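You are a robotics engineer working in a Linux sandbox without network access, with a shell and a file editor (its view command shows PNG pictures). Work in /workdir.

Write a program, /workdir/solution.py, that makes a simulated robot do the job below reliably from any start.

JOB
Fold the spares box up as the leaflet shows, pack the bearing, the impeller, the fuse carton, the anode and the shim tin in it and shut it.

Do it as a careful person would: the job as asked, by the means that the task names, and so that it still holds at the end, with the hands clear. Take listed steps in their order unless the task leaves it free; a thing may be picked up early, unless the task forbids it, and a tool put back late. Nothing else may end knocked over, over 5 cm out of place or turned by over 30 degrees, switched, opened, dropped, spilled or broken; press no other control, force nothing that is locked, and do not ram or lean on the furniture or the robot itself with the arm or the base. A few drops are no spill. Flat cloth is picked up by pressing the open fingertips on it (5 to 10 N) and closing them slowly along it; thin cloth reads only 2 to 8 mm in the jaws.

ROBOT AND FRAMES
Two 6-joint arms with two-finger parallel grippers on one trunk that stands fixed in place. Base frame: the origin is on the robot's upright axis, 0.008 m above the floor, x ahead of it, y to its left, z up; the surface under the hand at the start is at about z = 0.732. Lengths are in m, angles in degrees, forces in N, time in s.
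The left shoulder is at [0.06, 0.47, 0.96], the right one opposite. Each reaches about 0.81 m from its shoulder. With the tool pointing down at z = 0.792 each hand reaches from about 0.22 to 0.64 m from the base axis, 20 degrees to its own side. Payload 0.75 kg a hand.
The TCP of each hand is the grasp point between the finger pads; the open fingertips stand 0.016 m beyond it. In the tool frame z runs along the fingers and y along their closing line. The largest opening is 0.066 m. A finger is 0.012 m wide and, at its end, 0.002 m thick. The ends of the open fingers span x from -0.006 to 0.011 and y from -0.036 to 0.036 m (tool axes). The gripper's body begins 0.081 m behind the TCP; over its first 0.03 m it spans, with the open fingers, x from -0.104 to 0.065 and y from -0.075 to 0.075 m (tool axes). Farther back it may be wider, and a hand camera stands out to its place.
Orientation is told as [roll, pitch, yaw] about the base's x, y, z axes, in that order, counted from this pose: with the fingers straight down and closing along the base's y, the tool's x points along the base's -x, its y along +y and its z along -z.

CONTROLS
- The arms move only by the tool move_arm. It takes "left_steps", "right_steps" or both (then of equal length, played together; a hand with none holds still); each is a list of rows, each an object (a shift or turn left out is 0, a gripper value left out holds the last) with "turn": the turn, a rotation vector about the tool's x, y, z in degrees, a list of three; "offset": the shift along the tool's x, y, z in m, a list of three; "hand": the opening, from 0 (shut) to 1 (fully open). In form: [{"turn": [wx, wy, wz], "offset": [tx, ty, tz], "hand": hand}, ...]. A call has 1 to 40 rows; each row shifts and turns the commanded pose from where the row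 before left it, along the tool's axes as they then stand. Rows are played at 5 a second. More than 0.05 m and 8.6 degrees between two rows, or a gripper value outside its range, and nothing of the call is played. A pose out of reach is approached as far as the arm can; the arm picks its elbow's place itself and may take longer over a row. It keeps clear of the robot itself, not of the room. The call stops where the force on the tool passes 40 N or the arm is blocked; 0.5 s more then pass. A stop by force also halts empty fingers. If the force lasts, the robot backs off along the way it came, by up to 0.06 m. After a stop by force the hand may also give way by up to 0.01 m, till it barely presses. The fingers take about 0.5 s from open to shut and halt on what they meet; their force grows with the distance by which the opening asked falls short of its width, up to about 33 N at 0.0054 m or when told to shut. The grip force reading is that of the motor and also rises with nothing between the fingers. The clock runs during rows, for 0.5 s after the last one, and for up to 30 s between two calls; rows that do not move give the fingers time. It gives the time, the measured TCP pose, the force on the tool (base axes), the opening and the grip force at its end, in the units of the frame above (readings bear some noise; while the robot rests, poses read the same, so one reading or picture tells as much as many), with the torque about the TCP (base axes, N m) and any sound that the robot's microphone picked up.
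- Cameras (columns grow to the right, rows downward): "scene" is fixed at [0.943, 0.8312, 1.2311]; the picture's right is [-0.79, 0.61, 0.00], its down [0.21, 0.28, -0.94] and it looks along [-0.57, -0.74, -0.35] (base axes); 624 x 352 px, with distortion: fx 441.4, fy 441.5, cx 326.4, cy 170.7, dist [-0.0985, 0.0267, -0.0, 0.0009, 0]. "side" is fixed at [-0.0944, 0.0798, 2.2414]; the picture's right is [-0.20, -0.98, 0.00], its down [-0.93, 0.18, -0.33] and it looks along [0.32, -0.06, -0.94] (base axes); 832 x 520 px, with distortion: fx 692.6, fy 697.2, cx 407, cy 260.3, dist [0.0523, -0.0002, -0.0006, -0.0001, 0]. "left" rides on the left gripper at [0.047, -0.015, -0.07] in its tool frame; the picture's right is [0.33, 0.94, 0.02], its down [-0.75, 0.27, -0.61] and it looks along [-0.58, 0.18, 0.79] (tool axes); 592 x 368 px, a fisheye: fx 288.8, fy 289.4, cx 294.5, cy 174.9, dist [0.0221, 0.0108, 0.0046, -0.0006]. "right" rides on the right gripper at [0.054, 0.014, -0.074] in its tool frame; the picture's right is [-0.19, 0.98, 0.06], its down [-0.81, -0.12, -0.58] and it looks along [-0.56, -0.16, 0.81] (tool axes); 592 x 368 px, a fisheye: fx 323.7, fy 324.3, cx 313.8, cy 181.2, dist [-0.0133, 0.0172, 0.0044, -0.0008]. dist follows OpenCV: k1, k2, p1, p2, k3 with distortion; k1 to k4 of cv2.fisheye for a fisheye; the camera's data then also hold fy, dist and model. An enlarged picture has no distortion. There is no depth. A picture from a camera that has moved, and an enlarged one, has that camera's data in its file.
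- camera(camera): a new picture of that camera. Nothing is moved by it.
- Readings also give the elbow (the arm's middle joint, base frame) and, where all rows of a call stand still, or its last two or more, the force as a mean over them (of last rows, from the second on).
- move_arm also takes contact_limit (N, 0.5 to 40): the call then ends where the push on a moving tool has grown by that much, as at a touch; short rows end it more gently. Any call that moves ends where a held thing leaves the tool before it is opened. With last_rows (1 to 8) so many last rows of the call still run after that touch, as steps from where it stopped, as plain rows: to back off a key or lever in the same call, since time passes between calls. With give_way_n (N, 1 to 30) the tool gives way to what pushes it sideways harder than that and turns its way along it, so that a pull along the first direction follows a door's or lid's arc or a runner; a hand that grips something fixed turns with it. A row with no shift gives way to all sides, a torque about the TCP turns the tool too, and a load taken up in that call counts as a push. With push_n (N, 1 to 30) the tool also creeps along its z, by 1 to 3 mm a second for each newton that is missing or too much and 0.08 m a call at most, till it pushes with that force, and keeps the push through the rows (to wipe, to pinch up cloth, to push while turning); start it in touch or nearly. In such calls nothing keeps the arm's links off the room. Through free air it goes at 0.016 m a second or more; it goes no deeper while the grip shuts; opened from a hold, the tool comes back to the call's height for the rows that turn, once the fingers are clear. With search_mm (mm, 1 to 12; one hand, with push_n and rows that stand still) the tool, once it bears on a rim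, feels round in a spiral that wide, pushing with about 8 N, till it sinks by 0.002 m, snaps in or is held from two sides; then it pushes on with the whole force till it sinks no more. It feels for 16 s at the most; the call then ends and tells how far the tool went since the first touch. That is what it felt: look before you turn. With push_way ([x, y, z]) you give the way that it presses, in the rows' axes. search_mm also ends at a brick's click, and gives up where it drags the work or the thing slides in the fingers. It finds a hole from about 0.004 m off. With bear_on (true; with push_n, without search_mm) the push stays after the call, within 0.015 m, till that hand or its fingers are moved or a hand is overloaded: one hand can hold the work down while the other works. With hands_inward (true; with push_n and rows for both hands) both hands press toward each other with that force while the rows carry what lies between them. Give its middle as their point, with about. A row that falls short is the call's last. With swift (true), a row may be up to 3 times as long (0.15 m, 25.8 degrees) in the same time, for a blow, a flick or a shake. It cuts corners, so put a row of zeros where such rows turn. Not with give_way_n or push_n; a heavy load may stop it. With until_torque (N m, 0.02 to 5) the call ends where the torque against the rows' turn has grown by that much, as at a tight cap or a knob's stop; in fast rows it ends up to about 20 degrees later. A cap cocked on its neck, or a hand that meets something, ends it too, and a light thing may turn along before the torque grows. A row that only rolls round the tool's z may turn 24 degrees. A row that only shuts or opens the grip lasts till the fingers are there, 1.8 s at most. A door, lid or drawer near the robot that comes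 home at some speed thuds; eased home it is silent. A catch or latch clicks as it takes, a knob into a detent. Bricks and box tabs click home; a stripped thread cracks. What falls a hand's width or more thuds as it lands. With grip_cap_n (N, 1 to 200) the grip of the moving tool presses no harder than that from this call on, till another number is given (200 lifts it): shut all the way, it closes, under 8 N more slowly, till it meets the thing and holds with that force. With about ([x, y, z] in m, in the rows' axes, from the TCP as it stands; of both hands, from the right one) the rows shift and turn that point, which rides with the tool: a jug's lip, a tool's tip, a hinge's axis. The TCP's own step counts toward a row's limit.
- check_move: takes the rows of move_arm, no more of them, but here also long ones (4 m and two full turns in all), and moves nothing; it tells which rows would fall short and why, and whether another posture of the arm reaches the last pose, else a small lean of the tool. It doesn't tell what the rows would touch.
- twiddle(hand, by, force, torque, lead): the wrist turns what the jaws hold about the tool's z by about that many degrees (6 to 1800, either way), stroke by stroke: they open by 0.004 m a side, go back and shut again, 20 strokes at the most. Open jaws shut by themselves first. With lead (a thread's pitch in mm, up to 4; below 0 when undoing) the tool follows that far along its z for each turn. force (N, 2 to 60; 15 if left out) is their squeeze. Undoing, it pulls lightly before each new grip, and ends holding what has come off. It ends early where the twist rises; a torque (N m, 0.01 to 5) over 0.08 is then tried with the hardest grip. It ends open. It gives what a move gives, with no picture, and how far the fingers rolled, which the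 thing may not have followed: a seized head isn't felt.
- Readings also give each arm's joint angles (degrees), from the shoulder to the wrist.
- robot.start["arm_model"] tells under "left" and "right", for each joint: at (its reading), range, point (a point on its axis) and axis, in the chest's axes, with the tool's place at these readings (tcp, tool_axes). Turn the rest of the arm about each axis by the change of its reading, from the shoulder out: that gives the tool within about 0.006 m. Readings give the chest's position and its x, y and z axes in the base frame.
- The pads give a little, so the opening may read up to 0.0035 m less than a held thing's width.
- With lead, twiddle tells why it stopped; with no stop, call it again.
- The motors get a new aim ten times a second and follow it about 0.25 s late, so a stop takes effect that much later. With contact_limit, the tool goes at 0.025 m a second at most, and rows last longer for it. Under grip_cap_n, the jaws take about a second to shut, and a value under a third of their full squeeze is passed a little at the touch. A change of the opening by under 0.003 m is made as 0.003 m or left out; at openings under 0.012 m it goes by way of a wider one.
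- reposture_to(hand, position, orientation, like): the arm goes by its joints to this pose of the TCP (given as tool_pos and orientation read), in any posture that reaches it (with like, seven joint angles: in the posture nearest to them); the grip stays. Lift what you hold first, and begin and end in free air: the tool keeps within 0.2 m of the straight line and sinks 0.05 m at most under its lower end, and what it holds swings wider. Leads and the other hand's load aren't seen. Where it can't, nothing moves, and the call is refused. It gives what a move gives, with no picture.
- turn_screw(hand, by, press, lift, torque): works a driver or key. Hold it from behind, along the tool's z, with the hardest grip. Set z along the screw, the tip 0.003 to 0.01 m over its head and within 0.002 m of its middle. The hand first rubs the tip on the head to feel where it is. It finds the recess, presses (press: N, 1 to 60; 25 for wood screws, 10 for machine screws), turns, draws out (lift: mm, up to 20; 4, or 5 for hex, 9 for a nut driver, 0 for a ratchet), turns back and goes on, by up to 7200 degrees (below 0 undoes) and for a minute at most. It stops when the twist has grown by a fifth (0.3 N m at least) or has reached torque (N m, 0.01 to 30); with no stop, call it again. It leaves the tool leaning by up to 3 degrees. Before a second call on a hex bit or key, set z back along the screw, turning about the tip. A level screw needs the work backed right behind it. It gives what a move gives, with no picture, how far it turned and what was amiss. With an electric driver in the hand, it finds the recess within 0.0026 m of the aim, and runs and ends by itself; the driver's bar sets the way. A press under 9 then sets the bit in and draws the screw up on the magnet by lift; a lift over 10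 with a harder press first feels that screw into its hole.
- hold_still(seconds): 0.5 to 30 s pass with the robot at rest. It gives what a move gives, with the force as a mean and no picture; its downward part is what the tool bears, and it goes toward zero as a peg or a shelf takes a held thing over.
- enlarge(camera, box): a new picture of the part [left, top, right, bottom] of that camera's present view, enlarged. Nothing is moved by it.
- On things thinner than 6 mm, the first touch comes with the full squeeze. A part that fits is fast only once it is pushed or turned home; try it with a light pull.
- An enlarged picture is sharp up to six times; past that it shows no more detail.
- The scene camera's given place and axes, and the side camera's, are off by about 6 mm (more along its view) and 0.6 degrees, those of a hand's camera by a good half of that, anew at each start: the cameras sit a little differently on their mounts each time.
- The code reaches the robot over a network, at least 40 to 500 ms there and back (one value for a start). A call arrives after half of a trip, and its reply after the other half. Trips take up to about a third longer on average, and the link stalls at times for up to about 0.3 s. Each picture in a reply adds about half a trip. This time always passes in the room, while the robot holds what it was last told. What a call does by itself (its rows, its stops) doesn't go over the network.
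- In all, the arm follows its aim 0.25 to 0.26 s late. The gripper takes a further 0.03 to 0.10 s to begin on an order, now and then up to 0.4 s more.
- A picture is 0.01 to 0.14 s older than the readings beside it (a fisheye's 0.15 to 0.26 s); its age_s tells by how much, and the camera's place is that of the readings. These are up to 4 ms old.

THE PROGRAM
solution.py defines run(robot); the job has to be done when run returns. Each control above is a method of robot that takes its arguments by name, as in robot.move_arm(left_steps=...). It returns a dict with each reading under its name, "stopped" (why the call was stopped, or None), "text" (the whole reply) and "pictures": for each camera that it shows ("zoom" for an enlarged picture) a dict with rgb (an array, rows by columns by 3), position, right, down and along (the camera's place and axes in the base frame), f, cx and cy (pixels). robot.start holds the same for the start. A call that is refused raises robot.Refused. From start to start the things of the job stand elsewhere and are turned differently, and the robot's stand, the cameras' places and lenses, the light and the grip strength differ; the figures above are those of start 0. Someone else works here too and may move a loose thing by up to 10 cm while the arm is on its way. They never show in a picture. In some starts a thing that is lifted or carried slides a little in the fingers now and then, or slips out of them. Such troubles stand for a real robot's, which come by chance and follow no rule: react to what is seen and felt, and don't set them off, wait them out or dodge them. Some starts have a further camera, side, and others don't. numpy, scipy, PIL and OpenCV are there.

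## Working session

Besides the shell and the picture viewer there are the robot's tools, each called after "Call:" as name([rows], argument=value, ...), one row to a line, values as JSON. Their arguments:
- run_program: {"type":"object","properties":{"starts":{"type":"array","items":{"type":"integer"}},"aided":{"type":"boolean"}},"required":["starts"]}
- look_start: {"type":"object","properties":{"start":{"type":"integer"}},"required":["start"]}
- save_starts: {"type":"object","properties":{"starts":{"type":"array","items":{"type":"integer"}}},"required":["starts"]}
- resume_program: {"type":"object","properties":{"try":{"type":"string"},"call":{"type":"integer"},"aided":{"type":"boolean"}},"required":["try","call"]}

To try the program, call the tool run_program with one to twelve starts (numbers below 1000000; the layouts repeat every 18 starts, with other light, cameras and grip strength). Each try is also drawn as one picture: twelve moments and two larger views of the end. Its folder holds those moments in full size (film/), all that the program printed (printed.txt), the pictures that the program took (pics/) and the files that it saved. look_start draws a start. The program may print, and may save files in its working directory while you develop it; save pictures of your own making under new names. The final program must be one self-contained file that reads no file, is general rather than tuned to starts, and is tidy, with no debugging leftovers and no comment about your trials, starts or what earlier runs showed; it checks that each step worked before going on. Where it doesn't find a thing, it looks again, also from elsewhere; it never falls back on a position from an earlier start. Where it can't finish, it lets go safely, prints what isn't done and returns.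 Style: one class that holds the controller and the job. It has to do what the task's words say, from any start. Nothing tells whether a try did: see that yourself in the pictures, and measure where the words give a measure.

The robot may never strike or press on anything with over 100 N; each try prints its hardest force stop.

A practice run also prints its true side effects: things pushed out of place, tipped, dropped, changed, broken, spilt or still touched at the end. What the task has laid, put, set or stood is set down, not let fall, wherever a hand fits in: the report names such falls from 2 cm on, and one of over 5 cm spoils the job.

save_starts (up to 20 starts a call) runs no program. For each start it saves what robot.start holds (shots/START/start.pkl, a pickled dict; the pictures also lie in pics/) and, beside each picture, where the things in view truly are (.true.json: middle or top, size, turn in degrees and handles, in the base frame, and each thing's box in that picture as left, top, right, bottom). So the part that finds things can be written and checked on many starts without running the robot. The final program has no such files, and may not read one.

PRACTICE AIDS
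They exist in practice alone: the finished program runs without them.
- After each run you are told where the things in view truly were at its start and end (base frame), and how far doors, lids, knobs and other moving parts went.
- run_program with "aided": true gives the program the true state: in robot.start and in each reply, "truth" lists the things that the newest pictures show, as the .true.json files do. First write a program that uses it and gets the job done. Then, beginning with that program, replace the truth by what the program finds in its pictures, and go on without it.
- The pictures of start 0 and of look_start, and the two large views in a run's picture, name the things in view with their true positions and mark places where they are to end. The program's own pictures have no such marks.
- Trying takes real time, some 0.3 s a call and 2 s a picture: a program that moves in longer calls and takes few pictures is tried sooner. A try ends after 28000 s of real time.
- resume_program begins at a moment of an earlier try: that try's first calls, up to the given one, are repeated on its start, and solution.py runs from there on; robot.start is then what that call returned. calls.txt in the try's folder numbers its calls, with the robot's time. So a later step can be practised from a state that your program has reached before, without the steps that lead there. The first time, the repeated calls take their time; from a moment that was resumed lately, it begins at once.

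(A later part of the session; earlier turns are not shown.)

```bash
cd /workdir && cat src/a_strokes.py
```

```text
# ---------------------------------------------------------------- the strokes
# Each gives its variants as an array (variants, poses, 4, 4) of hand poses in the box frame, the preferred one first.

def variants(stroke, *options):
    return np.array([stroke(*choice) for choice in product(*options)])


def lid_frame(back, lid=0):
    return at(0, 81.7) @ rx(back) @ at(0, 49.2) @ rx(lid) @ at(0, -130.9)


def tipped(angle):
    return at(0, -83, angle * .7) @ rx(angle) @ at(0, 83)


def holding(xs, ys, leans, headings):
    """Both open fingertips come down on the card."""
    return variants(lambda x, y, lean, heading: tool(x, y, [75, 17, 5], 0, lean, heading), xs, ys, leans, headings)


PINS = {LEFT: holding((0, 20, -20), (50,), (28, 38), (90, -90)), RIGHT: holding((0,), (-20,), (-27, -18), (-90,))}
ENDS = {RIGHT: -1, LEFT: 1}  # the end of the box at which each hand works
BACK_PIN = holding((0,), (62,), (-25, -35), (-90, -75))
BACKSTOP = variants(lambda heading: tool(0, [-135, -85], [60, 40], 0, -55, heading), (90, -90))
LID_PAT = variants(lambda lean, heading: tool(0, -58, [100, 48], 0, lean, heading), (-10, 0), (-90, 90))


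def side_pin(g, end):
    return holding((-15 * g, 12 - 13 * g), (55 * end,), (30 * end, 40 * end), (-90, 90))


def wall_grip(leans=(0,), headings=(0, 180)):
    """The fingers come down on both faces of the finished front wall."""
    return variants(lambda lean, x, heading: tool(x, -78.4, [75, 22], 0, lean, heading), leans, (0, -30, 30), headings)


STRADDLE_REACH = {"far side": 49, "near side": 49, "wall top": 54.6}


def straddle(panel):
    """One fingertip pins the card inside a crease, and the other lifts the panel by its edge."""
    inside = 62 - STRADDLE_REACH[panel]
    return variants(lambda along, g: CREASE[panel] @ tool(-inside, along, 4, [0, 3, -38], 0, 90 * g, 33 * g),
                    (0, -20, 20) if panel == "wall top" else (0, -30, 30, -60, 60), SIDES)


def straddle_stroke(panel, upright, roll):
    """Poses and openings of a whole straddle; it starts rolled so that the outer fingertip lies below the card's face."""
    reach, local = STRADDLE_REACH[panel], FROM_CREASE[panel] @ upright
    g, pinned = np.sign(local[1, 0]), 59.5 - reach
    up, down = np.r_[roll + np.arange(4), np.linspace(5, 37, 7)], np.linspace(32, 5, 5)
    spans = np.sqrt(reach ** 2 - (2 + pinned * sin(up)) ** 2) + pinned * cos(up)
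    spans = np.r_[[JAWS] * 3, spans, np.linspace(spans[-1] + 4, JAWS, 5)]
    inside = pinned + np.r_[[3] * 3, 4, 3, 2, 1, 1 + .15 * up[4:], .1 * down]
    z = np.r_[60, 14, [4] * 5, [3] * 12]
    poses = CREASE[panel] @ tool(-inside, local[1, 3], z, -np.r_[[roll] * 3, up, down], 0, 90 * g, g * spans / 2)
    return poses, spans - np.r_[[0] * 3, 5, [8] * 10, [0] * 5]


def side_sweep(g, end, start=15):
    """The outer finger takes a side by its raised edge, near that end, and folds it well past upright."""
    up, over = np.linspace(min(start, 70), 90, 6), np.array([110, 130, 150, 166, 140, 110, 80])
    outward = np.r_[[49 * cos(start) + 6] * 4, 37 * cos(up) - 3, 36 * cos(over) - 3 * sin(over), 18]
    z = np.r_[70, 14, 2, 1.5, np.maximum(49 * sin(up) - 15, 1.5), 36 * sin(over) + 4, 70]
    return variants(lambda lean, y, heading: tool(g * (96.6 + outward), end * y, z, 3 * g, end * lean, heading,
                                                  -33 * g * sin(heading)), (12, 24), (35, 58), (90 * end,))


def ear_sweep(g, end, start=0):
    """The outer finger swings an ear in; `end` is -1 at the front, where the sides still lean out, and 1 at the back."""
    first = min(start, 0) - 25
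    a = np.r_[first, np.linspace(first, 130 + 10 * end, 12), 105, 85, 60, 60]
    x, y = g * (100 - 45 * sin(a) - .4 * (end < 0) * a.clip(-25, 0)), end * (78 + 45 * cos(a))
    z = np.r_[80, 20 + (end < 0) * (13 * sin(a[1:-1].clip(0)) - 7), 80]
    return variants(lambda inward, lean: tool(x, y, z, -g * inward, end * lean + 4, 90 * end, -33 * g * end),
                    (0, 7), (16, 28))


EAR_PINCH = np.array([(36, 118, 75, 54), (36, 118, 22, 54), (36, 70, 22, 54), (33, 58, 22, 44), (28, 48, 22, 36),
                      (21, 42, 22, 27), (14, 39, 22, 19), (8, 38, 22, 13), (1.5, 38, 22, 3)])


def ear_pinch(g, end, side=85):
    """The inner finger takes an ear on round, till the jaws press it flat against its side."""
    inside, y, z, opening = EAR_PINCH.T
    x = g * (96.6 + 24 * cos(side) * inside / inside[0] - inside + opening / 2)
    return variants(lambda lean, heading: tool(x, end * y, z, 0, end * lean, end * heading), (20, 32), (90, -90))


def wall_lift():
    """Both fingertips slide under the raised front edge and stand the front wall up."""
    a = np.r_[0, 5, 10, 15, 22, np.arange(30, 106, 15), 85, 65, 45, 30]
    radius = np.interp(a, [0, 15, 45], [94, 90, 85])
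    y, z = np.r_[[-203] * 4, -86 - radius * cos(a), -185], np.r_[50, 12, 3, 2.5, np.maximum(radius * sin(a), 2), 110]
    return variants(lambda lean, heading: tool(0, y, z, 0, lean, heading), (-20, -28), (-90, 90))


def side_grip(leans=(38, 46), ys=(25, 45), sides=(1,)):
    return variants(lambda lean, y, heading, g: tool(g * np.array([106, 106, 97]), y, [90, 50, 28], 0, lean, heading),
                    leans, ys, (-90, 90), sides)


# Place of the pushing fingertip, leans, heading, opening, and by how much the jaws squeeze.
ROLL_OVER = np.array([
    (-55, -200, 115, 0, -16, -78, 66, 0), (-55, -185, 42, 0, -16, -78, 66, 0), (-55, -122, 48, -3, -13, -78, 66, 0),
    (-56, -98, 68, -9, -7, -78, 66, 0),
    (-58, -66, 77, -16, 1, -78, 66, 0), (-62, -51, 70, -22, 8, -78, 66, 0), (-60, -40, 56, -22, 8, -78, 66, 0),
    (-57, -40, 56, -24, 8, -78, 55, 2), (-55, -40, 56, -24, 8, -78, 44, 5), (-55, -39, 56, -24, 8, -78, 44, 5),
    (-55, -37, 38, -20, 8, -78, 44, 3), (-55, -42, 24, -20, 8, -78, 46, 0), (-55, -42, 24, -6, 0, -78, 66, 0),
    (-55, -43, 24, -4, -2, -52, 66, 0), (-55, -43, 23, -2, -4, -26, 66, 0), (-55, -44, 22, 0, -6, 0, 66, 0),
    (-55, -47, 19, 0, -6, 0, 39, 0), (-54, -54, 13, 0, 2, 0, 33, 0), (-53, -58, 10, 0, 12, 0, 30, 0),
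    (-52, -63, 10, 0, 12, 0, 24, 24), (-52, -72, 10, 0, 12, 0, 16, 16), (-52, -78, 10, 0, 3, 0, 9, 9)])


def roll_over(start=40, bend=15):
    """One finger rolls the front wall over while the other draws the near side upright; then both pinch it.

    The more the wall top is bent already, the lower the finger keeps, so that it stays behind the inner wall's edge.
    An inner wall that already lies over like a roof is drawn along from above.
    """
    x, y, z, lean_x, lean_y, heading, opening, _ = ROLL_OVER.T.copy()
    wall, lever = np.array([np.clip(start, 20, 42), 65, 90, 90]), np.array([12, 22, 32, 38])
    top = wall + np.r_[[bend + 15] * 3, bend / 2 + 48]
    y[2:6], z[2:6] = -81.8 - 49 * cos(wall) - lever * cos(top), 49 * sin(wall) + lever * sin(top)
    if bend > 75:
        y[:6], z[:6] = (-85, -80, -72, -58, -46, -42), (115, 75, 54, 52, 52, 54)
    return tool(x, y, z, lean_x, lean_y, heading, opening / 2)[None]


def lid_lift():
    """The jaws take the flap of the tipped box and swing the lid and the back wall upright."""
    def stroke(lean):
        back = np.array([10, 22, 36, 50, 64, 78, 91, 75, 58, 42, 42])
        lid = np.array([26, 12, 10, 9, 9, 9, 9, 6, 3, 0, 0])
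        y = np.array([294, 299, 300, 300, 300, 300, 300, 298, 296, 294, 350])
        taken = at(0, -6, -2) @ tipped(19) @ lid_frame(-2, -1) @ tool(0, [380, 350, 294], [60, 0, 0], 0, 94)
        return np.concatenate([taken, lid_frame(back, lid) @ tool(0, y, 0, 0, 90 + lean * back / 90)])
    return variants(stroke, (22, 32, 42))


def wing_frame(g, lid, angle):
    return lid @ at(92 * g) @ ry(-g * np.asarray(angle))


def wing_lift(g, lid, start=0):
    """From the flap's side the jaws take a wing by its faces and break its crease."""
    angles, y = [start, start, 25, 40, 60, 75, 88, 70, 48, 48], np.r_[345, [251] * 8, 345]
    return variants(lambda splay, heading: wing_frame(g, lid, angles) @ at(27 * g, y) @ rz(-g * splay)
                    @ tool(0, 0, 0, 0, 90, heading), (8, 0, 20), (90 + 90 * g, 90 - 90 * g))


WING_PINCH = np.array([(45, 345, 10, 24), (45, 246, 10, 24), (26, 246, 14, 28), (14, 246, 21, 35), (0, 246, 25, 38),
                       (-14, 246, 25, 36), (-25, 246, 21, 29), (-32, 246, 15, 21), (-34, 246, 8, 13),
                       (-30, 246, 1.5, 3)])


def wing_pinch(g, lid):
    """The upper finger takes a wing on over, till the jaws press it flat against the lid."""
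    outward, y, above, opening = WING_PINCH.T
    return variants(lambda splay, heading: lid @ at(g * (92 + outward), y, above - opening / 2) @ rz(splay)
                    @ tool(0, 0, 0, 0, 90, heading), (0, -12, 12), (0, 180))


def flap_fold(back, lid, start):
    """The jaws take the flap by its faces and turn it in, letting the lid sink meanwhile."""
    angles = np.array([start, start, 25, 40, 60, 80, 95, 108, 85, 55, 55])
    sunk = np.array([0, 0, .1, .2, .3, .4, .45, .5, .3, 0, 0])
    frames = lid_frame(back * (1 - sunk), lid) @ at(0, 283.8) @ rx(angles)
    return variants(lambda x, heading: frames @ tool(x, np.r_[65, [14] * 9, 65], 0, 0, 90, heading), (0, 30, -30), (0, 180))


# Angles of back wall and lid, how far from its crease the upper finger pushes the lid, and the hand's lean.
LID_PUSH = np.array([(15, 0, 200, 72), (17, 0, 140, 72), (30, 0, 135, 76), (50, 2, 115, 70), (70, 4, 90, 62),
                     (90, 6, 62, 55), (92, 25, 57, 53), (92, 45, 55, 50), (92, 62, 56, 37)])


def lid_push():
    """The upper finger raises the lid and tips it over the box; the lower one ends behind the back wall."""
    back, lid, lever, lean = LID_PUSH.T
    tips = (lid_frame(back, lid) @ at(0, 130.9 + lever, -3))[:, :3, 3].T
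    opening = np.interp(back, [30, 70], [0, JAWS])
    return variants(lambda x, heading: at(x) @ tool(*tips, 0, lean, heading, -opening / 2 * cos(heading)),
                    (0, 30, -30), (0, 180))


# Slope of the lid, angle of the flap, the lower finger's place on it, and an allowance for the arm's give.
FLAP_TUCK = np.array([(44, 45, 29, 0), (32, 48, 29, 0), (22, 53, 29, 0), (22, 65, 29, 2), (22, 80, 29, 5), (21, 95, 29, 9),
                      (19, 104, 29, 12), (15, 104, 29, 12), (10.5, 102, 29, 12), (10, 65, 29, 4), (8, 30, 40, 0),
                      (4, 5, 40, 0), (0, -8, 40, 0)])


def flap_tuck():
    """With a fingertip on either side of the flap's crease, the jaws bend it in and take it down behind the front wall.

    The openings are given as well.
    """
    slope, angle, lever, give = FLAP_TUCK.T
    crease = at(0, give) @ lid_frame(88, 92 - slope) @ at(0, 283.8)
    upper, lower = (crease @ at(0, -20, -1.5))[:, :3, 3], (crease @ rx(angle) @ at(0, lever, -1.5))[:, :3, 3]
    openings, lean = norm(upper - lower), -atan2(*(upper - lower).T[:0:-1])
    return variants(lambda heading: tool(*upper.T, 0, lean, heading, openings / 2 * cos(heading)), (0, 180)), openings


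def stages():
    """For each panel in turn, the strokes that fold it: each as the jaws' opening and the variants for either hand."""
    needs, lid = {}, lid_frame(30, 2)
    for g, name in SIDES.items():
        needs[name + " side"] = [(JAWS, dict.fromkeys(HANDS, straddle(name + " side"))),
                                 (JAWS, {hand: side_sweep(g, end) for hand, end in ENDS.items()}),
                                 *[(JAWS, {hand: side_pin(g, end)}) for hand, end in ENDS.items()]]
    for hand, ear in ((RIGHT, " front ear"), (LEFT, " back ear")):
        pin = JAWS, {OTHER[hand]: PINS[OTHER[hand]]}
        for g, name in SIDES.items():
            needs[name + ear] = [(JAWS, {hand: ear_sweep(g, ENDS[hand])}), (45, {hand: ear_pinch(g, ENDS[hand])}), pin]
        if hand == RIGHT:
            needs["front wall"] = [(JAWS, {RIGHT: straddle("wall top")}), (40, {RIGHT: wall_lift()}), pin]
            needs["inner wall"] = [(JAWS, {RIGHT: roll_over()}), (JAWS, {LEFT: side_grip()})]
    needs["back wall"] = [(30, {LEFT: lid_lift()}), (30, {RIGHT: wall_grip()})]
    for g, name in SIDES.items():
        needs[name + " wing"] = [(20, {LEFT: wing_lift(g, lid)}), (30, {LEFT: wing_pinch(g, lid)}), (JAWS, {RIGHT: BACK_PIN})]
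    needs["flap"] = [(20, {LEFT: flap_fold(30, 2, 0)}), (JAWS, {RIGHT: BACK_PIN})]
    needs["lid"] = [(30, {LEFT: lid_push()}), (45, {RIGHT: flap_tuck()[0]}), (JAWS, {RIGHT: BACKSTOP}),
                    *[(50, {hand: variants(lambda x, heading: tool(0, 0, [8, 70], x, 22 * end, heading), (0, -12), (90, -90))})
                      for hand, end in ENDS.items()]]
    return needs


STAGES = stages()


# ---------------------------------------------------------------- the spares

# Length, width, the least turn that leaves each spare the same to the jaws, and the squeeze (N) that it is held with.
# The impeller is taken by the tips of two vanes, since a finger jams between vanes.
SPARES = {"bearing": (47, 47, 20, 25), "impeller": (52, 52, 60, 10), "fuse carton": (56, 38, 180, 5),
          "anode": (52, 30, 180, 25), "shim tin": (44, 44, 20, 14)}
SPARE_HEIGHT = 20
# Tints as logarithms: brightness, red against green, blue against green.
STEEL, RUBBER, YELLOW, RED, HOLE, GROUND = ((.35, .13, .12), (-.75, .14, .1), (.25, .25, -.55), (-.2, .5, 0),
                                            (-1.4, .15, -.1), (-.1, .06, -.04))
TINT_WEIGHT = np.array([1, 2.5, 1.5])
# The top faces, as rounded bars (half length, half width, corner radius, direction, tint) painted over each other.
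FACES = {"bearing": [(r, r, r, 0, tint) for r, tint in ((23.5, STEEL), (19.5, RUBBER), (13.5, STEEL), (10, RUBBER))],
         "impeller": [*[(26, 2.3, 2, a, RUBBER) for a in (30, 90, 150)],
                      *[(r, r, r, 0, tint) for r, tint in ((15, RUBBER), (9, YELLOW), (5.5, HOLE))]],
         "fuse carton": [(28, 19, 1, 0, YELLOW), (23, 13.5, 1, 0, STEEL)],
         "anode": [(26, 15, 5, 0, STEEL), (4, 4, 4, 0, HOLE)],
         "shim tin": [(22, 22, 22, 0, RED), (17.5, 7.5, 1, 0, STEEL)]}
SLOTS = at([50, -50, 50, -50, 0], [35, 35, -32, -32, 1], 1.5)
PITCHES = np.array([0, 12, -12, 24, -24, 35, -35, 45, -45])


def likeness(image, name, angle, cell, foot):
    """How well a spare, turned by that angle, matches a map of tints at each of its cells; 1 at best.

    Its darker sides show between its top face and where its foot appears.
    """
    offsets = cell * np.arange(-(42 // cell), 42 // cell + 1)
    points = np.stack(np.broadcast_arrays(offsets, offsets[:, None], 0), -1)
    face, mask = np.zeros(points.shape) + GROUND, np.zeros(points.shape[:2])
    for depth, (length, width, radius, direction, tint) in product(np.linspace(1, 0, 6), FACES[name]):
        half = np.array([length, width]) - radius
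        distance = beyond(apply(rz(-angle - direction), points - depth * foot)[..., :2], -half, half) - radius
        face += np.clip(.5 - distance / 3, 0, 1)[..., None] * (tint - face - (.7 * (depth > 0), 0, 0))
        mask = np.maximum(mask, np.clip(3 - distance / 2, 0, 1))
    mask /= mask.sum()
    face = (face - np.tensordot(mask, face, 2)) * TINT_WEIGHT
    image = cv2.GaussianBlur((image * TINT_WEIGHT).astype("f4"), (0, 0), 1 / cell)
    common = sum(cv2.filter2D(image[..., i], -1, mask * face[..., i]) for i in range(3))
    variance = cv2.filter2D((image ** 2).sum(2), -1, mask) - (cv2.filter2D(image, -1, mask) ** 2).sum(2)
    return 2 * common / (variance + np.sum(mask * (face ** 2).sum(2)))


def grasp(heading, pitch, roll=0):
    """Hand pose in the frame of a spare, whose origin lies under its middle, with x along its length."""
    return at(z=12) @ rz(heading) @ ry(pitch) @ rx(roll) @ at(z=-7 + np.abs(roll) / 2.5)
```

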